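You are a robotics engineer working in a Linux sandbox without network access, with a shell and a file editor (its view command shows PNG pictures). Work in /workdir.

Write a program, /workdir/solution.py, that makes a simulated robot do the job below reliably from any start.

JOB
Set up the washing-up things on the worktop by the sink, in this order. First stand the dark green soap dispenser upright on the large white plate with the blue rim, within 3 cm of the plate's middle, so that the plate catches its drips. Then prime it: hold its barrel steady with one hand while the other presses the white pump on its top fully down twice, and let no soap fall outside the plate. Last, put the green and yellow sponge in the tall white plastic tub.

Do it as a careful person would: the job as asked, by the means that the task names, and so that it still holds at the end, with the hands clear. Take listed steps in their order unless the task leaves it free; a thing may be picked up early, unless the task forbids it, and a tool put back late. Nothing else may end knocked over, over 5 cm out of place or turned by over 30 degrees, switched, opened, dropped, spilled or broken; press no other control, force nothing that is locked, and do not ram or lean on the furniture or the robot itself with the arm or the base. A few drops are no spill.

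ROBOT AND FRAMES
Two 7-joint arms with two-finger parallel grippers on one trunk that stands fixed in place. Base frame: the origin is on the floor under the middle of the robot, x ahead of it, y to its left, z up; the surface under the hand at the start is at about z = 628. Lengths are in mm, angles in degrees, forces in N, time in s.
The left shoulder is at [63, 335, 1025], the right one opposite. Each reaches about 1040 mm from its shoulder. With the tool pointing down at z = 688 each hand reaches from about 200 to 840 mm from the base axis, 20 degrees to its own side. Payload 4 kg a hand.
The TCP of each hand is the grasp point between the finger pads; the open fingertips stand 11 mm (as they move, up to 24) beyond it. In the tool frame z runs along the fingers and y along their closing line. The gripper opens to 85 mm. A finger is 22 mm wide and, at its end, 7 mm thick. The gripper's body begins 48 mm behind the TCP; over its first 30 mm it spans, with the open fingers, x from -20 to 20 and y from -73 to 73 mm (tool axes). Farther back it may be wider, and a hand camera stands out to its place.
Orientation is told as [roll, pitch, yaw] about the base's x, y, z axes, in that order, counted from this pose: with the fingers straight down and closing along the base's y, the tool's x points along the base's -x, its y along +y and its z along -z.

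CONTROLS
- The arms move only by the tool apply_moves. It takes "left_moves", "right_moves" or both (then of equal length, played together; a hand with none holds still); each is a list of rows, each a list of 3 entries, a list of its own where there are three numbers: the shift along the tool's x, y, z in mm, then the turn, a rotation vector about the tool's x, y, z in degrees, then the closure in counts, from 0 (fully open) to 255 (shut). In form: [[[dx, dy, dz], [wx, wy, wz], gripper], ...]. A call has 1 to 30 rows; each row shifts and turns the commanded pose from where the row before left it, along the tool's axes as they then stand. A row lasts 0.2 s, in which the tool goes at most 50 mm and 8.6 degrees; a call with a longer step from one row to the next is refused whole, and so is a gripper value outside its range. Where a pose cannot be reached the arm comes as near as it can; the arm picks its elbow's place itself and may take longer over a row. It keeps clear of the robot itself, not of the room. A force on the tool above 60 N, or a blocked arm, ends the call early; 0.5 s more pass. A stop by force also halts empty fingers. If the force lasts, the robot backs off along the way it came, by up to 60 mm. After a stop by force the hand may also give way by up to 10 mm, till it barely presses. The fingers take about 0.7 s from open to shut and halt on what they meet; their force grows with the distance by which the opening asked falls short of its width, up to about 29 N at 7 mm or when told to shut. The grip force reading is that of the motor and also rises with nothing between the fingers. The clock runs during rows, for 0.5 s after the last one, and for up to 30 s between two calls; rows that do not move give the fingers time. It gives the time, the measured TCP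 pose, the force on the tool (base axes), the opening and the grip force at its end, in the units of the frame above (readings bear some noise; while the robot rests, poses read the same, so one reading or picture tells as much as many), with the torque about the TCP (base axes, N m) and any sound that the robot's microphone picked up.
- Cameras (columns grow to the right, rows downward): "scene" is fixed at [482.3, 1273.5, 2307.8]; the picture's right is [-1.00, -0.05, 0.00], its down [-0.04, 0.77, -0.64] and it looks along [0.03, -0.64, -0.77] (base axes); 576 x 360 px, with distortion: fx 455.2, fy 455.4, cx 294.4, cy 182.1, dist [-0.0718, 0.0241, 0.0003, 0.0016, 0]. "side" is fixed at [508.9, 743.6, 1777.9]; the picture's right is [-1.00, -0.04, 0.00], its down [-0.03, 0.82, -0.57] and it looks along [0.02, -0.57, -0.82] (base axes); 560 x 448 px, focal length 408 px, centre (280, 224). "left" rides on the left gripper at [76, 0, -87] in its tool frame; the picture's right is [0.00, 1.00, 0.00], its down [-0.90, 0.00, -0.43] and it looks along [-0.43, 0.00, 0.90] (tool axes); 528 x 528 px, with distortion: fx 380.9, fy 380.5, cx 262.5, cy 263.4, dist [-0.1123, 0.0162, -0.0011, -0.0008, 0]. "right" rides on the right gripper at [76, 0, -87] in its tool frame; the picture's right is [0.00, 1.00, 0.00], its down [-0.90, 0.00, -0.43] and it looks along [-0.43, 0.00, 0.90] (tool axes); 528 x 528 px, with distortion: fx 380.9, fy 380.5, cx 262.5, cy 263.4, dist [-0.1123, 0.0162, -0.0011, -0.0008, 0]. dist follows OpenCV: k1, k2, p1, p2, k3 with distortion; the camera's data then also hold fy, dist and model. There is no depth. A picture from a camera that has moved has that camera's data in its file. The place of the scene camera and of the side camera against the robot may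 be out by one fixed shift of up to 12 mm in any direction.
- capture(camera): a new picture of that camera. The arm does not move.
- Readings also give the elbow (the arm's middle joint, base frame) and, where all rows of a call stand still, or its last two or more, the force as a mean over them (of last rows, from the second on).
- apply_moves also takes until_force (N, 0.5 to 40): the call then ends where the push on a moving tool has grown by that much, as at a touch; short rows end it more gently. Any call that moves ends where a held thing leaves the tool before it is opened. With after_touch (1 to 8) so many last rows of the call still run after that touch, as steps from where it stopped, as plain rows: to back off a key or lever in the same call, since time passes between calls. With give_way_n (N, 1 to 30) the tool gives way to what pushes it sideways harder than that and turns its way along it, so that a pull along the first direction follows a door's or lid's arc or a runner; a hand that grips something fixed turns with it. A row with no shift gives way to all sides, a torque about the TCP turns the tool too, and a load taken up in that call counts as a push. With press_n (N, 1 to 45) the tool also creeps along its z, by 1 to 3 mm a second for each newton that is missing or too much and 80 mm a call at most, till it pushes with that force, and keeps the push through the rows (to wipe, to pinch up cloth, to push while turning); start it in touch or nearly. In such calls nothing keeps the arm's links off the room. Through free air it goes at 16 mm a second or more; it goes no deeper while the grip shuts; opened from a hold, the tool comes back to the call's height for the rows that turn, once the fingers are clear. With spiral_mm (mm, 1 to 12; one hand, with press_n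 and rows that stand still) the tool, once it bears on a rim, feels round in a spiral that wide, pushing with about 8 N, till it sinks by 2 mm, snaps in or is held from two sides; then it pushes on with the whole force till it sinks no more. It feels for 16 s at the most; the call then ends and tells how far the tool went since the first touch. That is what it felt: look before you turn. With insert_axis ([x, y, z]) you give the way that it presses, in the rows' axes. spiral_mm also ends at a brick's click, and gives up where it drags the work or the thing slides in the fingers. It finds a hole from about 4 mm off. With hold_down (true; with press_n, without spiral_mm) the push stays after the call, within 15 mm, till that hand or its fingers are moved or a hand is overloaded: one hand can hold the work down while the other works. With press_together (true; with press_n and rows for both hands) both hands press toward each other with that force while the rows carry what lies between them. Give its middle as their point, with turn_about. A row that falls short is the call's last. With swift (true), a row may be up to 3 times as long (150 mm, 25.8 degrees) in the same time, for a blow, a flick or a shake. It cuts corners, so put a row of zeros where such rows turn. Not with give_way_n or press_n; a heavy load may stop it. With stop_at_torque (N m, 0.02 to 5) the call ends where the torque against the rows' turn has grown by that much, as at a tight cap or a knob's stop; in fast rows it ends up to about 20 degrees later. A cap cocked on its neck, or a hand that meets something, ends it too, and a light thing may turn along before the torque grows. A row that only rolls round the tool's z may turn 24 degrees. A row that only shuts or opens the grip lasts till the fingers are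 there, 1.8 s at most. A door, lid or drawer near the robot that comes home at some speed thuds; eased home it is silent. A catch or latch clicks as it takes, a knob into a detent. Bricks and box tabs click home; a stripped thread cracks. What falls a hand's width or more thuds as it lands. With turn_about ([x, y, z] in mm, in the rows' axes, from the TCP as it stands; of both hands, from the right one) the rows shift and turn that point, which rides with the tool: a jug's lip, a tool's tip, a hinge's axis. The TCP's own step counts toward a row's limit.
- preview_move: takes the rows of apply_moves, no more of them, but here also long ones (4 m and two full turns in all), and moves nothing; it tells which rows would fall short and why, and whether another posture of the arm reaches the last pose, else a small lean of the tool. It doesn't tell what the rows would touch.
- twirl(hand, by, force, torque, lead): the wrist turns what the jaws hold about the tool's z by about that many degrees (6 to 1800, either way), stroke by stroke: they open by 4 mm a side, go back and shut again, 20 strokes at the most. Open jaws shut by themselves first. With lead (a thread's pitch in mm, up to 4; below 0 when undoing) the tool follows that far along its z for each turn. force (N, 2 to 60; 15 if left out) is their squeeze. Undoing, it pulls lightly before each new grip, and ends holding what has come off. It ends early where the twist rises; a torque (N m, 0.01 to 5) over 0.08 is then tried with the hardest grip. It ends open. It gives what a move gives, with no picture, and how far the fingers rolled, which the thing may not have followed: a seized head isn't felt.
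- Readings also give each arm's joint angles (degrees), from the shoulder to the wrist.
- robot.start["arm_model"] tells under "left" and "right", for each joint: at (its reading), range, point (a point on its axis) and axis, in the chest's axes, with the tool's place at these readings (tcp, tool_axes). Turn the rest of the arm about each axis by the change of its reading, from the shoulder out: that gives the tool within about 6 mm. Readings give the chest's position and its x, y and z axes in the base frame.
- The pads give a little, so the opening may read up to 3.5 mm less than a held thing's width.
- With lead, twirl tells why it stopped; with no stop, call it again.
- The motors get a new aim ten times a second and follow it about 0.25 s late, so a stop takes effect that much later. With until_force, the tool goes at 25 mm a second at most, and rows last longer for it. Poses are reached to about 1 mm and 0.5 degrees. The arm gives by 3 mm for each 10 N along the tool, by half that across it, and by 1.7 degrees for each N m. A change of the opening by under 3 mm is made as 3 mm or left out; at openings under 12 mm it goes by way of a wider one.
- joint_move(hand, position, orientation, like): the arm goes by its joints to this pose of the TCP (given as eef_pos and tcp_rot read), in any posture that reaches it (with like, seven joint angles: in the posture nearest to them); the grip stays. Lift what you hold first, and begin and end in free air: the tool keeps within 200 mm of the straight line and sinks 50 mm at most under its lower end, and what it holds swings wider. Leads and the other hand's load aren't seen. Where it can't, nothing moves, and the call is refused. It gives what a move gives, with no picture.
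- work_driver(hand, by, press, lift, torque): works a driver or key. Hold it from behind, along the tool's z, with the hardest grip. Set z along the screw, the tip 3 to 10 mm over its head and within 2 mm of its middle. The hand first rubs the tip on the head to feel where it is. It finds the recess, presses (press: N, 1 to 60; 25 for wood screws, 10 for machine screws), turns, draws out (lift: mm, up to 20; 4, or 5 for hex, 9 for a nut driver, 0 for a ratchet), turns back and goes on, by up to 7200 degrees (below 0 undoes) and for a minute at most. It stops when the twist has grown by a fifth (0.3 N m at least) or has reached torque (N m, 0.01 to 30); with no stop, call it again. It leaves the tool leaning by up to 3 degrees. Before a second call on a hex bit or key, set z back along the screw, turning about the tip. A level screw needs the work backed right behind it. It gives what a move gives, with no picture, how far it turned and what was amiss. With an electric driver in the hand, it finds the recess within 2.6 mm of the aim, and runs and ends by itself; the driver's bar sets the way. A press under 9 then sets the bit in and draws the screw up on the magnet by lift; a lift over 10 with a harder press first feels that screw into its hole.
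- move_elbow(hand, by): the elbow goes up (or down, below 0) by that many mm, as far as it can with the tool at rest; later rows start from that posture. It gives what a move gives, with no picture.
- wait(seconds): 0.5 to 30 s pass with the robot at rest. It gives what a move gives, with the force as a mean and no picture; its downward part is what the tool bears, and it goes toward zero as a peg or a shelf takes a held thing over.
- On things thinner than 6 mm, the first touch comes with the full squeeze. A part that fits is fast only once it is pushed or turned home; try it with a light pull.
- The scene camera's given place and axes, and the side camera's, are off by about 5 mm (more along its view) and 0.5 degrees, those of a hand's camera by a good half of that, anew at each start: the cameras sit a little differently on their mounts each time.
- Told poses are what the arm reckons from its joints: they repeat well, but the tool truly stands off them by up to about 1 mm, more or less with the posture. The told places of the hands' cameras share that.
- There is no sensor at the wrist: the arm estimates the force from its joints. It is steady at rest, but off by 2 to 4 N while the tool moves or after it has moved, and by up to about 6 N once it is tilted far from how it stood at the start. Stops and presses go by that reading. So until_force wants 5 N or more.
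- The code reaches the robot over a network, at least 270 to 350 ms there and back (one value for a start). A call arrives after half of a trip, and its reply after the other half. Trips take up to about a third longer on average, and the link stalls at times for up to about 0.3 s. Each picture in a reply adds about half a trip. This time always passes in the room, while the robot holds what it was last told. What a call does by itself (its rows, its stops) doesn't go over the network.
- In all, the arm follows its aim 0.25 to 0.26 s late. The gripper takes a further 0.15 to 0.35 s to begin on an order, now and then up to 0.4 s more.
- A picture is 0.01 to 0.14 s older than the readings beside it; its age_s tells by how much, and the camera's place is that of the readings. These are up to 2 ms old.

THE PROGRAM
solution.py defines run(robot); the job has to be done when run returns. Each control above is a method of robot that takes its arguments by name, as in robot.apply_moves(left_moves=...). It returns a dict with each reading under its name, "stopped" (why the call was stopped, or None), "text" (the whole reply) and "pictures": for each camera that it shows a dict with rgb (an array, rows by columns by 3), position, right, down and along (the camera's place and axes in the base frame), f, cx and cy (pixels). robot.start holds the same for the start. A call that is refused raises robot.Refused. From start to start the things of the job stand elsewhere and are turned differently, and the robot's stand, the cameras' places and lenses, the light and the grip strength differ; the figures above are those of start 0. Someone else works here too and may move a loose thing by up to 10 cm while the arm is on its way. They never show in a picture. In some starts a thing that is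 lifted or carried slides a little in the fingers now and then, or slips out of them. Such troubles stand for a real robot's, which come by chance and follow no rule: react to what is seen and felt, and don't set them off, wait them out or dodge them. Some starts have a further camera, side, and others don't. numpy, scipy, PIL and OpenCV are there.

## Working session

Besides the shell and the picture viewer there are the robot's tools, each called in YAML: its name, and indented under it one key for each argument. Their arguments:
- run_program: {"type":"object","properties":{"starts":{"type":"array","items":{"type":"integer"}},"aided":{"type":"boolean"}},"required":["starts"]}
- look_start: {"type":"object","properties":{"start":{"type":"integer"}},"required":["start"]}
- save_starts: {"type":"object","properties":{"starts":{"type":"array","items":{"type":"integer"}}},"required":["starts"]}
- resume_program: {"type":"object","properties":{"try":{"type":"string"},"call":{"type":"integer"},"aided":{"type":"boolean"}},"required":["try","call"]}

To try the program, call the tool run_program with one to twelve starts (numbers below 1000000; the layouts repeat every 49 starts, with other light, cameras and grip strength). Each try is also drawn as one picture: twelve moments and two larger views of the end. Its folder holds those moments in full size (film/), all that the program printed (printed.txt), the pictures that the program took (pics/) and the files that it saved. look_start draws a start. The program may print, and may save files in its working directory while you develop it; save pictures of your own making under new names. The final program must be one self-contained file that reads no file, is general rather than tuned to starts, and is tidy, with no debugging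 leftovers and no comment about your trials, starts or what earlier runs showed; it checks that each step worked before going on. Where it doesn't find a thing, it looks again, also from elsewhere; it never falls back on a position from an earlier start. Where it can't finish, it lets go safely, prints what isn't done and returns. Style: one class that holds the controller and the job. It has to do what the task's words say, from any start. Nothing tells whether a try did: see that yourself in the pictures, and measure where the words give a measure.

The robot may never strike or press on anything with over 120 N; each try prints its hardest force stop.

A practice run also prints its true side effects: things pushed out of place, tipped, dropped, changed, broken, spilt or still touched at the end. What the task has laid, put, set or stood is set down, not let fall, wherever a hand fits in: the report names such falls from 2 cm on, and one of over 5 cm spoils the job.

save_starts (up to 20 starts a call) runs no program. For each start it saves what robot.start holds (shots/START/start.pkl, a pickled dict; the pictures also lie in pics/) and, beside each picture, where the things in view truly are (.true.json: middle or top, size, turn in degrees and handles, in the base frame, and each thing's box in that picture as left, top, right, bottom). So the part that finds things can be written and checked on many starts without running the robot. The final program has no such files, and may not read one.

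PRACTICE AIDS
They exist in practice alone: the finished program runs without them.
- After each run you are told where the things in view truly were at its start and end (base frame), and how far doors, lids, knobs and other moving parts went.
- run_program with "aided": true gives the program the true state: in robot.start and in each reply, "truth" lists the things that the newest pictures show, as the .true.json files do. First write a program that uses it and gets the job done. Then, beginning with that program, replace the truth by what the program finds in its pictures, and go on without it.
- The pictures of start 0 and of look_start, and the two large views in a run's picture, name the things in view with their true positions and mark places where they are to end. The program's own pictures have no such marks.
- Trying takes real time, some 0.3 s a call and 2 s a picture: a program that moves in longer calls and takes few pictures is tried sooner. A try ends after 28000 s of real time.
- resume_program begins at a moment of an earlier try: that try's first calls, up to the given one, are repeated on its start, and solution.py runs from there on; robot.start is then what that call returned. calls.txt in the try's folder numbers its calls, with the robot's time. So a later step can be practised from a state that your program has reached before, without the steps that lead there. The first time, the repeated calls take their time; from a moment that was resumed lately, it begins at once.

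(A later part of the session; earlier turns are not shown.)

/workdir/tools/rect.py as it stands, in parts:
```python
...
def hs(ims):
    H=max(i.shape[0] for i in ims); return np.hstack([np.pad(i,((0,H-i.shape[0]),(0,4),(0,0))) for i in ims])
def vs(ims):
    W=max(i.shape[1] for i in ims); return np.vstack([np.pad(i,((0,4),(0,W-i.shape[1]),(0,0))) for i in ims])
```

```bash
cd /workdir && ls && ls src tools runs && wc -l src/* && cat src/00_head.py src/10_kin.py
```

```text
out
pics
runs
shots
solution.py
src
start0
tools
runs:
004_start2
005_start2
006_start2
007_start1
007_start124
007_start21
007_start23
007_start31
007_start32
007_start37
007_start46
007_start5
007_start67
007_start89
007_start9

src:
00_head.py
10_kin.py
20_room.py
30_move.py

tools:
base.py
crop.py
e1.py
e2.py
e3.py
fake.py
mont.py
mp.py
rect.py
summ.py
t1.py
t2.py
t3.py
t4.py
t5.py
   60 src/00_head.py
  137 src/10_kin.py
  103 src/20_room.py
  135 src/30_move.py
  435 total
"""Sets up the washing-up things: dispenser on the plate, two pump strokes, sponge in the tub.

Lengths are in mm and angles in degrees, in the robot's base frame. A hand's pose is five numbers:
x, y, z of the TCP, the heading of the side that carries the camera, and the lean of the fingers
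from straight down toward that heading. The closing line thus always lies level.
"""
import itertools

import cv2
import numpy as np
from scipy import ndimage, optimize
from scipy.spatial.transform import Rotation

HANDS = ("left", "right")
OPEN = 85.0

# The things. Outlines are (radius, height over the foot).
WORKTOP = 810.0
BARREL = ((36, 0), (38, 3), (38, 86), (15, 110))
COLLAR = ((14.5, 108), (14.5, 122))
STEM = ((5.5, 122), (5.5, 149))
HEAD = ((14.7, 149), (14.7, 160))
NOZZLE_LENGTH, NOZZLE_HEIGHT, NOZZLE_RADIUS, STROKE = 65.0, 153.0, 4.0, 14.0
PLATE_RADIUS, PLATE_HEIGHT, PLATE_FLOOR = 105.0, 26.0, 8.0
TUB, TUB_FLOOR = ((48, 0), (55, 130)), 4.0
GLASS = ((27, 0), (37, 115))
BOWL = ((25, 0), (48, 25), (58, 56))
SPONGE = np.array([90.0, 60.0, 30.0])

# The kitchen's fixtures, measured from the point of the worktop's front edge that is in line with
# the sink's left side. Boxes are two corners; posts are x, y, radius, foot, top.
BOXES = (((-30, 0, -810), (700, 1500, 0)), ((-30, -1500, -810), (700, 0, 4)),
         ((578, -1500, 0), (700, 1500, 112)), ((625, -1500, 0), (900, 1500, 900)))
POSTS = ((500, -417, 25, 0, 15), (500, -417, 19, 0, 100), (500, -417, 14, 0, 400),
         (525, -455, 25, 50, 190), (460, -448, 22, 330, 440), (420, -478, 22, 360, 450),
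         (380, -510, 22, 340, 440), (342, -540, 22, 290, 400))
BAGS = ((495, 10, 63, 230, 650), (495, -50, 63, 230, 650), (495, 0, 40, 199, 230), (495, -40, 40, 199, 230),
        (494, -176, 62, 255, 630), (494, -220, 62, 255, 630), (494, -180, 38, 226, 255), (494, -216, 38, 226, 255))
BASIN = ((90, -800), (462, -25))
LEDGE = 4.0


class Setback(Exception):
    """A step did not go as planned."""


class WashingUp:
    """The controller and the job."""

    def __init__(self, robot):
        self.robot = robot
        self.state = robot.start
        self.random = np.random.default_rng(0)
        self.arms = {hand: self.read_arm(hand) for hand in HANDS}
        self.gap = {hand: OPEN for hand in HANDS}
        self.load = {hand: None for hand in HANDS}
        self.corner = None
        self.things = {}
        self.clutter = []

    # ------------------------------------------------------------------ poses and kinematics

    @staticmethod
    def level(heading):
        """The level unit vector with this heading."""
        angle = np.radians(heading)
        return np.stack([np.cos(angle), np.sin(angle), np.zeros_like(angle)], -1)

    @staticmethod
    def wrap(angle):
        return (angle + 180) % 360 - 180

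    @classmethod
    def axes(cls, pose):
        """The tool's axes, as columns, for poses."""
        ahead, lean = cls.level(pose[..., 3]), np.radians(pose[..., 4:5])
        x = ahead * np.cos(lean) + np.array([0, 0, 1]) * np.sin(lean)
        z = ahead * np.sin(lean) - np.array([0, 0, 1]) * np.cos(lean)
        return np.stack([x, np.cross(z, x), z], -1)

    @classmethod
    def shifted(cls, pose, ahead=0.0, aside=0.0, up=0.0, turn=0.0):
        """Poses moved along their heading, to the left of it and upward, then turned about the vertical."""
        moved = np.array(pose, float)
        moved[..., :3] += cls.level(moved[..., 3]) * np.asarray(ahead)[..., None]
        moved[..., :3] += cls.level(moved[..., 3] + 90) * np.asarray(aside)[..., None]
        moved[..., 2] += up
        moved[..., 3] += turn
        return moved

    @staticmethod
    def spread(corners, steps):
        """Evenly spaced points along straight legs between the corners (second axis from the end)."""
        share = np.arange(1, steps + 1)[:, None] / steps
        legs = corners[..., :-1, None, :] * (1 - share) + corners[..., 1:, None, :] * share
        return np.concatenate([corners[..., :1, :], legs.reshape(*corners.shape[:-2], -1, corners.shape[-1])], -2)

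    @staticmethod
    def choices(*options):
        """Every combination of the options, as one array for each option."""
        return np.array(list(itertools.product(*options)), float).T

    def tool(self, hand):
        """The measured place and axes of a tool."""
        turn = Rotation.from_euler("xyz", self.state[f"{hand}_tcp_rot"], degrees=True).as_matrix()
        return np.array(self.state[f"{hand}_eef_pos"], float), turn @ np.diag([-1.0, 1, -1])

    def pose(self, hand):
        place, axes = self.tool(hand)
        heading = np.degrees(np.arctan2(axes[0, 1], -axes[1, 1]))
        return np.array([*place, heading, np.degrees(np.arctan2(axes[2, 0], -axes[2, 2]))])

    def joints(self, hand):
        return np.array(self.state[f"{hand}_joint angles"], float)

    def read_arm(self, hand):
        """An arm's model in the base frame, restated for all joints at zero."""
        model, chest = self.state["arm_model"][hand], np.array(self.state["chest axes"]).T
        origin, direction = np.array(self.state["chest position"]), np.array(model["axis"]) @ chest.T
        arm = {"point": np.array(model["point"]) @ chest.T + origin, "tcp": chest @ model["tcp"] + origin,
               "axis": direction / np.linalg.norm(direction, axis=1, keepdims=True),
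               "axes": Rotation.from_matrix(chest @ np.array(model["tool_axes"]).T).as_matrix(),
               "range": np.array(model["range"])}
        arm["tcp"], arm["axes"], arm["point"], arm["axis"] = self.forward(arm, -np.array(model["at"]))
        return arm

    @staticmethod
    def forward(arm, joints):
        """The tool's place and axes and each joint's point and axis, for any stack of postures."""
        turn = np.broadcast_to(np.eye(3), joints.shape[:-1] + (3, 3))
        shift, points, directions = np.zeros(joints.shape[:-1] + (3,)), [], []
        for point, axis, angle in zip(arm["point"], arm["axis"], np.moveaxis(np.radians(joints), -1, 0)):
            points.append(turn @ point + shift)
            directions.append(turn @ axis)
            skew, angle = np.cross(np.eye(3), axis), np.asarray(angle)[..., None, None]
            turn = turn @ (np.eye(3) + np.sin(angle) * skew + (1 - np.cos(angle)) * (skew @ skew))
            shift = points[-1] - turn @ point
        return turn @ arm["tcp"] + shift, turn @ arm["axes"], np.stack(points, -2), np.stack(directions, -2)

    def settle(self, hand, joints, pose, rounds):
        """Brings postures to poses with the least joint motion, as the arm does. Also gives the miss."""
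        wanted = self.axes(pose)
        for left in range(rounds, -1, -1):
            place, axes, points, directions = self.forward(self.arms[hand], joints)
            miss = np.concatenate([pose[..., :3] - place, 150 * np.cross(axes, wanted, axis=-2).sum(-1)], -1)
            if not left:
                return joints, np.linalg.norm(miss, axis=-1)
            effect = np.concatenate([np.cross(directions, place[..., None, :] - points), 300 * directions], -1)
            pull = np.linalg.solve(np.swapaxes(effect, -1, -2) @ effect + 60 * np.eye(6), miss[..., None])
            step = np.degrees(effect @ pull)[..., 0]
            joints = joints + step / np.maximum(1, np.abs(step).max(-1, keepdims=True) / 25)

    def posture(self, hand, pose, swivel, flipped):
        """The joints for poses, with the elbow swung outward by swivel and the wrist either way round."""
        arm, axes = self.arms[hand], self.axes(pose)
        shoulder, elbow, wrist = arm["point"][[1, 3, 5]]
        upper, fore = np.linalg.norm(elbow - shoulder), np.linalg.norm(wrist - elbow)
        line = pose[..., :3] - axes[..., 2] * np.linalg.norm(arm["tcp"] - wrist) - shoulder
        span = np.linalg.norm(line, axis=-1, keepdims=True)
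        line, span = line / span, np.clip(span, upper - fore + 1, upper + fore - 1)
        side = np.cross([0, 0, 1], line)
        side /= np.linalg.norm(side, axis=-1, keepdims=True)
        swing = np.radians(np.asarray(swivel) * np.sign(shoulder[1]))[..., None]
        bulge = np.cross(line, side) * np.cos(swing) + side * np.sin(swing)
        along = (span ** 2 + upper ** 2 - fore ** 2) / (2 * span)
        first = (line * along + bulge * np.sqrt(upper ** 2 - along ** 2)) / upper
        second, hinge = (line * span - first * upper) / fore, np.cross(bulge, line)

        def ball_joint(turn, other_way):
            middle = np.arccos(np.clip(turn[..., 2, 2], -1, 1))
            outer = np.arctan2(turn[..., 1, 2], turn[..., 0, 2]), np.arctan2(turn[..., 2, 1], -turn[..., 2, 0])
            angles = np.degrees(np.stack([outer[0], middle, outer[1]], -1))
            return np.where(other_way(angles)[..., None], self.wrap(angles * [1, -1, 1] + [180, 0, 180]), angles)

        links = [np.stack([np.cross(hinge, link), hinge, link], -1) for link in (first, second)]
        joints = np.concatenate([
            ball_joint(links[0], lambda angles: np.abs(angles[..., 2]) > 110),
            np.degrees(np.arccos(np.sum(first * second, -1, keepdims=True))),
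            ball_joint(np.swapaxes(links[1], -1, -2) @ axes @ arm["axes"].T,
                       lambda angles: (np.abs(angles[..., 0]) > 90) != flipped)], -1)
        return self.settle(hand, joints * np.sign(arm["axis"].sum(1)), pose, 3)[0]

    def follow(self, hand, joints, path):
        """The postures that the arm goes through along paths, and how far each is from being workable."""
        postures, misses = [], []
        for pose in np.moveaxis(path, -2, 0):
            joints, miss = self.settle(hand, joints, pose, 3)
            postures.append(joints)
            misses.append(miss)
        postures = np.stack(postures, -2)
        return postures, np.maximum(np.stack(misses, -1) - 1, 0) + np.maximum(3 - self.slack(hand, postures), 0)

    def slack(self, hand, joints):
        """How far postures are from the nearest joint limit."""
        low, high = self.arms[hand]["range"].T
        return np.minimum(joints - low, high - joints).min(-1)
```

```bash
cd /workdir && cat src/20_room.py src/30_move.py tools/e3.py
```

```text
    # ------------------------------------------------------------------ keeping clear

    @staticmethod
    def fingertip(gap):
        """How far the fingertips stand beyond the TCP."""
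        return 24 - 13 * (gap / OPEN) ** 2.7

    @classmethod
    def hand_balls(cls, gap):
        """The gripper, its camera and the wrist as balls (x, y, z, radius) in the tool frame."""
        tip = cls.fingertip(gap)
        knuckle, crank = np.array([gap / 2 + 20, tip - 45]), np.array([57 + gap / 14, -68 - gap / 6])
        balls = [(0, 0, -64, 18), (0, 0, -122, 42), (0, 0, -160, 42), (0, 0, -205, 45), (0, 0, -255, 48),
                 (0, 0, -309, 56), (84, 0, -97, 21), (56, 0, -114, 10), (62, 0, -155, 21)]
        for side in (-1, 1):
            balls += [(x, side * (gap / 2 + 6.5), tip - back, 7) for x in (-5, 5) for back in (6, 18, 30)]
            balls += [(x, *(knuckle + (crank - knuckle) * share) * [side, 1], 11.5)
                      for x in (-5, 5) for share in (0, 0.5, 1)]
            balls += [(0, side * 24, -72, 21), (62, side * 30, -155, 21)]
            balls += [(-42, side * 9, z, 18) for z in (-92, -107)]
        return np.array(balls, float)

    @staticmethod
    def placed(balls, place, axes):
        """Balls given in the tool frame, in the base frame."""
        centres = place[..., None, :] + balls[..., :3] @ np.swapaxes(axes, -1, -2)
        return np.concatenate([centres, np.broadcast_to(balls[..., 3:], centres.shape[:-1] + (1,))], -1)

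    def arm_balls(self, hand, joints):
        points = self.forward(self.arms[hand], joints)[2]
        centres = self.spread(points[..., [1, 3, 5], :], 5)[..., 2:-1, :]
        return np.concatenate([centres, np.full(centres.shape[:-1] + (1,), 56.0)], -1)

    def body(self, hand, joints, gap):
        """The whole arm with its hand, as balls."""
        place, axes = self.forward(self.arms[hand], joints)[:2]
        return np.concatenate([self.placed(self.hand_balls(gap), place, axes), self.arm_balls(hand, joints)], -2)

    def dispenser_posts(self, dispenser):
        x, y, foot = dispenser["foot"]
        if dispenser["lying"] is not None:
            return [(*(dispenser["foot"] + along * dispenser["lying"])[:2], 42, foot - 38, foot + 38)
                    for along in (30, 70, 130)]
        posts = [(x, y, 38, foot, foot + 92), (x, y, 27, foot, foot + 104), (x, y, 15, foot, foot + 160)]
        if dispenser["nozzle"] is None:
            return posts + [(x, y, NOZZLE_LENGTH, foot + 148, foot + 158)]
        spout = dispenser["foot"] + np.outer((25, 38, 50, 61), self.level(dispenser["nozzle"]))
        return posts + [(*point[:2], 6, foot + 148, foot + 158) for point in spout]

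    def obstacles(self, hand, without=()):
        """What a hand has to keep clear of: boxes, upright posts, the hanging bags, the tub and the other arm."""
        other = HANDS[hand == "left"]
        room = {"posts": [(-70, 0, 90, 0, 1750)] + self.clutter, "bags": [], "tub": None,
                "arm": self.body(other, self.joints(other), self.gap[other])}
        if self.corner is None:
            room["boxes"] = np.array([((150, -1500, 0), (1500, 1500, WORKTOP + 170)), ((640, -1500, 0), (1500, 1500, 2000))])
            return room
        origin = np.array([*self.corner, WORKTOP])
        shift = np.array([*self.corner, 0, WORKTOP, WORKTOP])
        room["boxes"], room["bags"] = np.array(BOXES) + origin, np.array(BAGS) + shift
        room["posts"] += list(np.array(POSTS) + shift)
        for name, thing in self.things.items():
            if name in without:
                continue
            x, y, foot = thing["foot"]
            if name == "dispenser":
                room["posts"] += self.dispenser_posts(thing)
            elif name == "tub":
                room["tub"] = thing["foot"]
            elif name == "sponge":
                room["posts"] += [(*point[:2], thing["radius"], foot, thing["top"]) for point in thing["spine"]]
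            else:
                radius, height = {"plate": (PLATE_RADIUS, PLATE_HEIGHT), "glass": GLASS[-1], "bowl": BOWL[-1]}[name]
                room["posts"].append((x, y, radius, foot, foot + height))
        return room

    @staticmethod
    def clearance(balls, room, bag_give=0.0):
        """The least distance between any of the balls and the room. The bags may swing by bag_give."""
        x, y, z, radius = np.moveaxis(balls.astype(np.float32), -1, 0)
        least = np.full(x.shape, 1000, np.float32)

        def outside(*gaps):
            inside = np.minimum(np.maximum.reduce(gaps), 0)
            return inside + np.sqrt(sum(np.maximum(gap, 0) ** 2 for gap in gaps))

        for low, high in room["boxes"].tolist():
            least = np.minimum(least, outside(*(np.maximum(a - v, v - b) for v, a, b in zip((x, y, z), low, high))))
        for posts, give in ((room["posts"], 0.0), (room["bags"], bag_give)):
            for px, py, size, foot, top in np.array(posts, float).tolist():
                sideways = np.sqrt((x - px) ** 2 + (y - py) ** 2) - size
                least = np.minimum(least, give + outside(sideways, np.maximum(foot - z, z - top)))
        if room["tub"] is not None:
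            px, py, foot = room["tub"].tolist()
            wall = np.interp(z - foot, *np.array(TUB).T[::-1]) - 1
            sideways = np.abs(np.sqrt((x - px) ** 2 + (y - py) ** 2) - wall) - 1.5
            least = np.minimum(least, outside(sideways, z - foot - TUB[-1][1]))
        low, high = (np.quantile(balls[..., :3].reshape(-1, 3), share, axis=0) for share in (0, 1))
        for px, py, pz, size in room["arm"].tolist():
            if np.all(np.abs(np.clip((px, py, pz), low, high) - (px, py, pz)) < size + 110):
                least = np.minimum(least, np.sqrt((x - px) ** 2 + (y - py) ** 2 + (z - pz) ** 2) - size - 6)
        return (least - radius).min(-1)

    # ------------------------------------------------------------------ planning and moving

    def rank(self, hand, corners, gap, room, cost, wanted=15.0, bag_give=0.0, keep=60):
        """Rates candidate paths (a stack of lists of poses) for one hand.

        Gives a cost for each, infinite where the arm cannot do it, the posture to begin it in and
        its clearance. Only the paths that suit the hand best are tried on the arm.
        """
        paths = self.spread(corners, 4)
        balls = self.placed(self.hand_balls(gap), paths[..., :3], self.axes(paths))
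        shoulder, wrist = self.arms[hand]["point"][[1, 5]]
        span = np.linalg.norm(paths[..., :3] - 309.5 * self.axes(paths)[..., 2] - shoulder, axis=-1)
        near = np.flatnonzero((span.max(-1) < np.linalg.norm(wrist - shoulder) - 2) & (span.min(-1) > 255))
        total, begin, clear = np.full(len(paths), np.inf), np.zeros((len(paths), 7)), np.full(len(paths), -99.0)
        if not len(near):
            return total, begin, clear
        clear[near] = self.clearance(balls[near], room, bag_give).min(-1)
        cost = cost + 10 * np.maximum(wanted - clear, 0) ** 1.3 + 0.5 * np.maximum(span.max(-1) - 690, 0)
        near = near[np.argsort(cost[near])[:keep]]
        swivel, flipped = self.choices((-25, 0, 25, 50), (0, 1))
        first = np.repeat(paths[near, None, 0], len(swivel), 1)
        paths = self.spread(corners[near], max(4, int(np.abs(np.diff(corners[near, :, 3:], axis=1)).max(initial=0) / 12)))
        postures, faults = self.follow(hand, self.posture(hand, first, swivel, flipped > 0), paths[:, None])
        arm_clear = self.clearance(self.arm_balls(hand, postures), room).min(-1)
        strain = (2 * np.maximum(20 - self.slack(hand, postures).min(-1), 0) + 0.1 * np.abs(swivel) + 15 * flipped
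                  + 0.1 * np.abs(postures[..., 0, [2, 4]]).sum(-1)
                  + 2 * np.maximum(40 - arm_clear, 0) + 0.5 * np.abs(np.diff(postures, axis=-2)).max((-1, -2), initial=0))
        strain[(faults.max(-1) > 0) | (arm_clear < 8)] = np.inf
        best = strain.argmin(1)
        total[near] = cost[near] + strain.min(1)
        begin[near] = postures[np.arange(len(near)), best, 0]
        return total, begin, clear

    def route(self, start, goal, scatter, judge):
        """The cheapest way found from start to goal, straight or by two corners.

        judge takes a stack of densely sampled ways and gives their costs and their faults.
        """
        straight = self.spread(np.array([start, goal]), 3)
        cost, fault = judge(self.spread(straight[None], 9))
        best, lowest, faulty = straight[[0, -1]], cost[0] + 200 * fault[0], fault[0]
        if lowest < 5:
            return best
        for attempt in range(4):
            middle, width = straight[1:3], np.array([scatter, scatter]) * (1 + attempt / 2)
            for _ in range(9):
                ways = np.repeat(straight[None], 70, 0)
                ways[:, 1:3] = middle + width * self.random.normal(size=(70, *width.shape))
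                cost, fault = judge(self.spread(ways, 9))
                lengths = np.linalg.norm(np.diff(ways, axis=1) / np.maximum(scatter, 1), axis=-1).sum(1)
                cost = cost + 200 * fault + 5 * lengths - 5 * np.linalg.norm((goal - start) / np.maximum(scatter, 1))
                order = np.argsort(cost)
                if cost[order[0]] < lowest:
                    best, lowest, faulty = ways[order[0]], cost[order[0]], fault[order[0]]
                middle, width = ways[order[:8], 1:3].mean(0), 0.4 * width + 0.6 * ways[order[:8], 1:3].std(0)
            if not faulty:
                return best
        raise Setback("no clear way for the arm")

    @staticmethod
    def crowding(clear, wanted):
        """Cost and fault of ways, from the clearance along them. A way's ends excuse what is next to them."""
        index = np.arange(clear.shape[-1])
        owed = np.minimum(clear[:, :1] + 3 * index, clear[:, -1:] + 3 * index[::-1]) - 2
        return (0.3 * np.maximum(np.minimum(owed, wanted) - clear, 0).sum(-1),
                np.maximum(np.minimum(owed, 0.3 * wanted) - clear, 0).sum(-1))

    def call(self, control, **arguments):
        try:
            self.state = getattr(self.robot, control)(**arguments)
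        except self.robot.Refused as refusal:
            raise Setback(f"{control} was refused: {refusal}") from None
        return self.state["stopped"]

    def travel(self, hand, goal):
        """Takes an empty hand through free air into a posture."""
        room, start = self.obstacles(hand), self.joints(hand)
        if np.abs(goal - start).max() < 1:
            return

        def judge(ways):
            cost, fault = self.crowding(self.clearance(self.body(hand, ways, self.gap[hand]), room), 45)
            return cost, fault + np.maximum(-self.slack(hand, ways)[:, 1:], 0).sum(-1)

        way = self.route(start, goal, np.array([15, 15, 15, 15, 20, 20, 25.0]), judge)
        for leg in zip(way, way[1:]):
            for joints in self.spread(np.array(leg), int(np.abs(leg[1] - leg[0]).max() / 70) + 1)[1:]:
                place, axes = self.forward(self.arms[hand], joints)[:2]
                angles = Rotation.from_matrix(axes @ np.diag([-1.0, 1, -1])).as_euler("xyz", degrees=True)
                stopped = self.call("joint_move", hand=hand, position=place.tolist(), orientation=angles.tolist(),
                                    like=joints.tolist())
                if stopped or np.linalg.norm(self.tool(hand)[0] - place) > 8:
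                    raise Setback(f"the {hand} arm did not get through ({stopped})")

    def go_to(self, hand, *poses):
        """Takes an empty hand to the first of the poses that it can reach with room to spare."""
        poses = np.array(poses, float)[:, None]
        cost, begin, clear = self.rank(hand, poses, self.gap[hand], self.obstacles(hand), 15.0 * np.arange(len(poses)), 30)
        cost[clear < 10] = np.inf
        if not np.isfinite(cost.min()):
            raise Setback(f"no free place for the {hand} hand")
        self.travel(hand, begin[cost.argmin()])

    def counts(self, hand):
        return int(np.clip(round(np.interp(self.gap[hand], (0, 24.8, 52, OPEN), (255, 180, 100, 0))), 0, 255))

    def slide(self, hand, *corners, pace=20.0, **options):
        """Moves a tool in straight legs, pace mm a row. Tells whether an until_force touch ended it."""
        way = np.array([self.pose(hand), *corners])
        way[:, 3] += 360 * np.round((way[0, 3] - way[1, 3]) / 360) * (np.arange(len(way)) > 0)
        path = [way[:1]]
        for leg in zip(way, way[1:]):
            change = leg[1] - leg[0]
            steps = int(max(np.linalg.norm(change[:3]) / pace, np.abs(change[3:]).sum() / 4)) + 1
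            path.append(self.spread(np.array(leg), steps)[1:])
        path = np.concatenate(path)
        for first in range(1, len(path), 30):
            part, (place, axes), rows = path[first:first + 30], self.tool(hand), []
            for pose, turned in zip(part, self.axes(part)):
                turn = Rotation.from_matrix(axes.T @ turned).as_rotvec(degrees=True)
                rows.append([((pose[:3] - place) @ axes).tolist(), turn.tolist(), self.counts(hand)])
                place, axes = pose[:3], turned
            stopped = self.call("apply_moves", **{f"{hand}_moves": rows}, **options)
            if stopped and "until_force" in options:
                return True
            if stopped or np.linalg.norm(self.tool(hand)[0] - place) > 6 or np.trace(self.tool(hand)[1].T @ axes) < 2.996:
                raise Setback(f"the {hand} hand did not get through ({stopped})")
        return False

    def set_gap(self, hand, gap):
        """Drives the fingers to an opening and gives the opening that they stop at."""
        self.gap[hand] = gap
        self.call("apply_moves", **{f"{hand}_moves": [[[0, 0, 0], [0, 0, 0], self.counts(hand)]]})
        return self.state[f"{hand}_finger_gap"]

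    def run(self):
        import pickle,time
        log=[]
        def cap(h):
            d=self.robot.capture(camera=h); log.append((h,d['pictures'][h],{k:v for k,v in self.state.items() if k not in('pictures','arm_model')},d.get('truth')))
        for h in HANDS: log.append((h,self.state['pictures'][h],{k:v for k,v in self.state.items() if k not in('pictures',)},self.state.get('truth')))
        def go(h,p):
            t=time.time(); self.go_to(h,p); print(h,np.round(self.pose(h)),self.joints(h),self.state['time'],round(time.time()-t,1)); cap(h)
        go('left',(430,300,1190,0,28))
        go('right',(550,-370,1040,0,64))
        go('left',(430,520,1190,0,28))
        go('left',(430,60,1190,0,28))
        go('left',(520,250,1080,0,50))
        go('right',(560,-130,1040,10,64))
        pickle.dump(log,open('log.pkl','wb'))


def run(robot):
    WashingUp(robot).run()
```

```bash
cd /workdir && cat tools/base.py tools/rect.py tools/mp.py tools/fake.py tools/summ.py tools/t5.py
```

```text
import numpy as np, cv2, pickle, time
from scipy.spatial.transform import Rotation as Rot
R0=np.diag([-1.,1.,-1.])
def rot_of(rpy): return Rot.from_euler('xyz',rpy,degrees=True).as_matrix()@R0
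def rpy_of(R): return Rot.from_matrix(R@R0).as_euler('xyz',degrees=True)
def aim(heading,tilt,roll=0):
    """tool z leans by tilt from straight down toward heading; roll 0: camera on the upper/far side"""
    return Rot.from_euler('ZYZ',[heading,180-tilt,180+roll],degrees=True).as_matrix()
class Kin:
    def __init__(s,m,chest):
        s.q0=np.array(m['at']); s.lim=np.array(m['range'])
        s.p=np.array(m['point'])+chest; s.a=np.array(m['axis']); s.a/=np.linalg.norm(s.a,axis=1)[:,None]
        s.tcp=np.array(m['tcp'])+chest; s.R=Rot.from_matrix(np.array(m['tool_axes']).T).as_matrix()
    def fk(s,q):
        R=np.eye(3); t=np.zeros(3); P=[];A=[]
        for i in range(7):
            P.append(R@s.p[i]+t); A.append(R@s.a[i])
            Ri=Rot.from_rotvec(s.a[i]*np.radians(q[i]-s.q0[i])).as_matrix()
            t=t+R@(s.p[i]-Ri@s.p[i]); R=R@Ri
        return R@s.tcp+t,R@s.R,np.array(P),np.array(A)
    def ik(s,p,R,q,it=100):
        q=np.array(q,float)
        for _ in range(it):
            pp,RR,P,A=s.fk(q)
            e=np.r_[p-pp,300*Rot.from_matrix(R@RR.T).as_rotvec()]
            if np.linalg.norm(e)<0.2: return q
            J=np.vstack([np.cross(A,pp-P).T,300*A.T])
            d=np.degrees(J.T@np.linalg.solve(J@J.T+400*np.eye(6),e))
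            d*=min(1,15/np.abs(d).max())
            q=np.clip(q+d,s.lim[:,0]+1,s.lim[:,1]-1)
        return None
class X:
    def __init__(s,robot):
        s.r=robot; s.s=robot.start; s.grip={'left':0,'right':0}; s.log=[]
    def pose(s,h): return np.array(s.s[h+'_eef_pos']),rot_of(s.s[h+'_tcp_rot'])
    def show(s,h,tag=''):
        d=s.s; print(tag,h,'t',d['time'],d[h+'_eef_pos'],d[h+'_tcp_rot'],'F',d[h+'_wrist_force'],'gap',d[h+'_finger_gap'],d[h+'_grip_force'],'q',d[h+'_joint angles'],'el',d[h+'_elbow'],'stop',d['stopped'],list(d.get('pictures',{})),flush=True)
    def rows(s,h,p,R,step=40,ang=7):
        p0,Ra=s.pose(h); w=Rot.from_matrix(Ra.T@R).as_rotvec()
        n=int(max(1,np.ceil(np.linalg.norm(p-p0)/step),np.ceil(np.degrees(np.linalg.norm(w))/ang)))
        out=[]
        for k in range(n):
            Rk=Ra@Rot.from_rotvec(w*k/n).as_matrix()
            out.append([(Rk.T@(p-p0)/n).tolist(),np.degrees(w/n).tolist(),s.grip[h]])
        return out
    def go(s,h,p,R=None,step=40,tag='go',**kw):
        if R is None: R=s.pose(h)[1]
        rows=s.rows(h,np.array(p,float),R,step)
        for i in range(0,len(rows),30):
            s.s=s.r.apply_moves(**{h+'_moves':rows[i:i+30]},**kw)
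            if s.s['stopped']: break
        s.show(h,tag)
    def jm(s,h,p,R,like=None):
        kw={} if like is None else {'like':[float(a) for a in like]}
        s.s=s.r.joint_move(hand=h,position=[float(a) for a in p],orientation=rpy_of(R).tolist(),**kw); s.show(h,'jm')
    def setgrip(s,h,g,n=1):
        s.grip[h]=g; s.s=s.r.apply_moves(**{h+'_moves':[[[0,0,0],[0,0,0],g]]*n}); s.show(h,f'grip{g}')
    def cap(s,c,tag=''):
        d=s.r.capture(camera=c); s.log.append((tag,c,d['pictures'][c],{k:v for k,v in s.s.items() if k!='pictures'}))
        pickle.dump(s.log,open('log.pkl','wb')); return d
def project(pic,P):
    P=np.atleast_2d(P)-pic['position']; x=P@pic['right'];y=P@pic['down'];z=P@pic['along']
    x=x/z;y=y/z;k=pic.get('dist',np.zeros(5));r=x*x+y*y;f=1+k[0]*r+k[1]*r*r+k[4]*r**3
    xd=x*f+2*k[2]*x*y+k[3]*(r+2*x*x); yd=y*f+k[2]*(r+2*y*y)+2*k[3]*x*y
    return np.c_[pic['f']*xd+pic['cx'],pic.get('fy',pic['f'])*yd+pic['cy']]
def rays(pic,uv):
    K=np.array([[pic['f'],0,pic['cx']],[0,pic.get('fy',pic['f']),pic['cy']],[0,0,1]])
    n=cv2.undistortPointsIter(np.array(uv,float).reshape(-1,1,2),K,np.array(pic.get('dist',np.zeros(5)),float),None,None,(3,30,1e-6)).reshape(-1,2)
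    return n[:,:1]*pic['right']+n[:,1:]*pic['down']+pic['along']
def triang(obs):
    A=np.zeros((3,3));b=np.zeros(3)
    for pic,uv in obs:
        d=rays(pic,[uv])[0];d/=np.linalg.norm(d);M=np.eye(3)-np.outer(d,d);A+=M;b+=M@pic['position']
    return np.linalg.solve(A,b)
import sys; sys.path.insert(0,'tools')
from base import *
def rectify(pic,O,U,V,ur,vr,sc=3,grid=10,lab=20):
    u=np.arange(ur[0],ur[1],1/sc); v=np.arange(vr[1],vr[0],-1/sc)
    P=np.array(O,float)+u[None,:,None]*np.array(U,float)+v[:,None,None]*np.array(V,float)
    uv=project(pic,P.reshape(-1,3)).reshape(len(v),len(u),2).astype(np.float32)
    im=cv2.remap(pic['rgb'][:,:,::-1].copy(),uv[...,0],uv[...,1],cv2.INTER_CUBIC)
    im=(255*(im/255.)**0.65).astype(np.uint8); ov=im.copy()
    for a in range(int(np.ceil(ur[0]/grid))*grid,int(ur[1]),grid):
        x=int((a-ur[0])*sc); cv2.line(ov,(x,0),(x,im.shape[0]),(0,255,255),1)
    for a in range(int(np.ceil(vr[0]/grid))*grid,int(vr[1]),grid):
        y=int((vr[1]-a)*sc); cv2.line(ov,(0,y),(im.shape[1],y),(0,255,255),1)
    im=cv2.addWeighted(im,.8,ov,.2,0)
    for a in range(int(np.ceil(ur[0]/lab))*lab,int(ur[1]),lab): cv2.putText(im,str(a),(int((a-ur[0])*sc)-10,12),0,.38,(255,0,255),1)
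    for a in range(int(np.ceil(vr[0]/lab))*lab,int(vr[1]),lab): cv2.putText(im,str(a),(0,int((vr[1]-a)*sc)+4),0,.38,(255,0,255),1)
    return im
def hs(ims):
    H=max(i.shape[0] for i in ims); return np.hstack([np.pad(i,((0,H-i.shape[0]),(0,4),(0,0))) for i in ims])
def vs(ims):
    W=max(i.shape[1] for i in ims); return np.vstack([np.pad(i,((0,4),(0,W-i.shape[1]),(0,0))) for i in ims])
import sys,cv2,numpy as np,os
out=sys.argv[1]; cols=int(sys.argv[2]); sc=float(sys.argv[3]); ims=[]
for f in sys.argv[4:]:
    im=cv2.imread(f); im=cv2.resize(im,None,fx=sc,fy=sc,interpolation=cv2.INTER_AREA if sc<1 else cv2.INTER_CUBIC)
    cv2.putText(im,os.path.basename(f)[:-4],(5,18),0,0.55,(0,255,255),2); ims.append(im)
H=max(i.shape[0] for i in ims);W=max(i.shape[1] for i in ims)
rows=(len(ims)+cols-1)//cols
M=np.zeros((rows*H,cols*W,3),np.uint8)
for k,i in enumerate(ims):
    M[k//cols*H:k//cols*H+i.shape[0],k%cols*W:k%cols*W+i.shape[1]]=i
cv2.imwrite(out,M)
import pickle,numpy as np
from scipy.spatial.transform import Rotation
class Fake:
    """kinematic stand-in for the robot, for checking plans offline"""
    class Refused(Exception): pass
    def __init__(s,start):
        s.start=pickle.load(open(f'/workdir/shots/{start}/start.pkl','rb')); s.s=dict(s.start); s.job=None; s.n=0; s.held={'left':None,'right':None}
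    def setq(s,h,q):
        p,R=s.job.forward(s.job.arms[h],np.array(q))[:2]
        s.s=dict(s.s); s.s[h+'_joint angles']=list(q); s.s[h+'_eef_pos']=list(p)
        s.s[h+'_tcp_rot']=list(Rotation.from_matrix(R@np.diag([-1.,1,-1])).as_euler('xyz',degrees=True))
    def joint_move(s,hand,position,orientation,like): s.n+=1; s.setq(hand,like); return s.s
    def capture(s,camera): return {'pictures':s.start['pictures']}
    def wait(s,seconds): return s.s
    def apply_moves(s,left_moves=None,right_moves=None,**kw):
        s.n+=1
        h='left' if left_moves else 'right'; q=np.array(s.s[h+'_joint angles']); J=s.job
        p,R=J.forward(J.arms[h],q)[:2]; lim=J.arms[h]['range']
        for d,w,g in left_moves or right_moves:
            assert np.linalg.norm(d)<=50 and np.linalg.norm(w)<=8.6,(d,w)
            p=p+R@d; R=R@Rotation.from_rotvec(w,degrees=True).as_matrix()
            pose=np.array([*p,np.degrees(np.arctan2(R[0,1],-R[1,1])),np.degrees(np.arctan2(R[2,0],-R[2,2]))])
            q=np.clip(J.settle(h,q,pose,4)[0],lim[:,0],lim[:,1])
        s.setq(h,q); s.s[h+'_finger_gap']=float(np.interp(g,(0,100,180,255),(85,52,24.8,0)))
        return s.s
import pickle,json,glob,os,sys
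for s in range(60):
    if not os.path.exists(f'shots/{s}'): continue
    d=pickle.load(open(f'shots/{s}/start.pkl','rb'))
    T={}
    for f in glob.glob(f'shots/{s}/pics/*.true.json'):
        for t in json.load(open(f))['things']:
            T.setdefault((t['name'],tuple(t['centre'])),t)
    o=f"{s:2d} {[k for k in ('scene','side') if k in d['pictures']]} L{d['left_eef_pos']} R{d['right_eef_pos']} ch{d['chest position']} sc{d['pictures']['scene']['position']}\n     "
    for (n,c),t in sorted(T.items()):
        o+=f" {n.split()[-1]}{list(map(int,c))}"
        if n in('dish soap dispenser','dinner plate','white tub'): o+=f"{list(map(int,t['size']))}y{int(t['yaw'])}"
    print(o)
import sys,os; sys.path[:0]=['/workdir/tools','/workdir']; os.chdir('/workdir/out')
import numpy as np; np.set_printoptions(precision=1,suppress=True,linewidth=150)
from fake import Fake; import solution
for s in map(int,sys.argv[1:]):
    r=Fake(s); J=solution.WashingUp(r); r.job=J; J.run(); print('calls',r.n)
```

```bash
cd /workdir && cat > tools/sv.py <<'EOF'
import sys,pickle,cv2,numpy as np
sys.path.insert(0,'tools')
from rect import hs,vs
s=sys.argv[1]
L=pickle.load(open(f'runs/007_start{s}/log.pkl','rb'))
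ims=[l[1]['rgb'][:,:,::-1].copy() for l in L]
cv2.imwrite('out/sv.png',vs([hs(ims[:4]),hs(ims[4:])]))
print(L[2][3]); print({k:v for k,v in L[2][1].items() if k!='rgb'})
EOF
python tools/sv.py 5
```

```text
[{'name': 'dish soap dispenser', 'centre': [838.0, -295.0, 875.0], 'size': [76.0, 76.0, 122.0], 'yaw': 170.0, 'tilt': 0, 'foot_top_z': [814.0, 936.0]}, {'name': 'dinner plate', 'centre': [570.0, 435.0, 824.0], 'size': [220.0, 209.0, 29.0], 'yaw': -90.0, 'tilt': 0, 'foot_top_z': [810.0, 839.0]}, {'name': 'soap pump', 'centre': [840.0, -286.0, 965.0], 'handles': [[838.0, -295.0, 974.0]], 'moves': 'slides', 'axis': [0.0, 0.0, -1.0], 'now': -0.0, 'shut_open': [0.0, 14.0]}, {'name': 'sponge', 'centre': [377.0, 441.0, 826.0], 'corners': [[421.0, 472.0, 827.0], [365.0, 494.0, 813.0], [333.0, 410.0, 813.0], [389.0, 388.0, 813.0]], 'top_z': 842.0}, {'name': 'white tub', 'centre': [793.0, 351.0, 875.0], 'size': [116.0, 110.0, 130.0], 'yaw': 38.0, 'tilt': 0, 'foot_top_z': [810.0, 940.0]}, {'name': 'muddy lime', 'centre': [470.0, 295.0, 829.0], 'size': [41.0, 41.0, 37.0], 'yaw': -90.0, 'tilt': 0, 'foot_top_z': [810.0, 847.0]}, {'name': 'muddy lime', 'centre': [420.0, 235.0, 828.0], 'size': [39.0, 39.0, 35.0], 'yaw': -90.0, 'tilt': 0, 'foot_top_z': [810.0, 845.0]}, {'name': 'sink tap spout', 'centre': [742.0, -412.0, 1154.0], 'handles': [[642.0, -490.0, 1142.0]], 'moves': 'turns', 'axis': [0.0, 0.0, 1.0], 'pivot': [800.0, -367.0, 904.0], 'now': 0.0, 'shut_open': [0.0, 60.0]}, {'name': 'tall glass', 'centre': [700.0, 204.0, 868.0], 'size': [74.0, 75.0, 115.0], 'yaw': -90.0, 'tilt': 0, 'foot_top_z': [810.0, 925.0]}]
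{'position': array([ 455.5,  299.9, 1302.9]), 'right': array([-8.0e-04, -1.0e+00, -1.1e-03]), 'down': array([-9.99e-01,  8.00e-04, -4.54e-02]), 'along': array([ 0.0454,  0.0012, -0.999 ]), 'f': 380.9, 'cx': 262.5, 'cy': 263.4, 'fy': 380.5, 'dist': array([-0.1123,  0.0162, -0.0011, -0.0008,  0.    ]), 'model': 'radial', 'age_s': 0.103}
```

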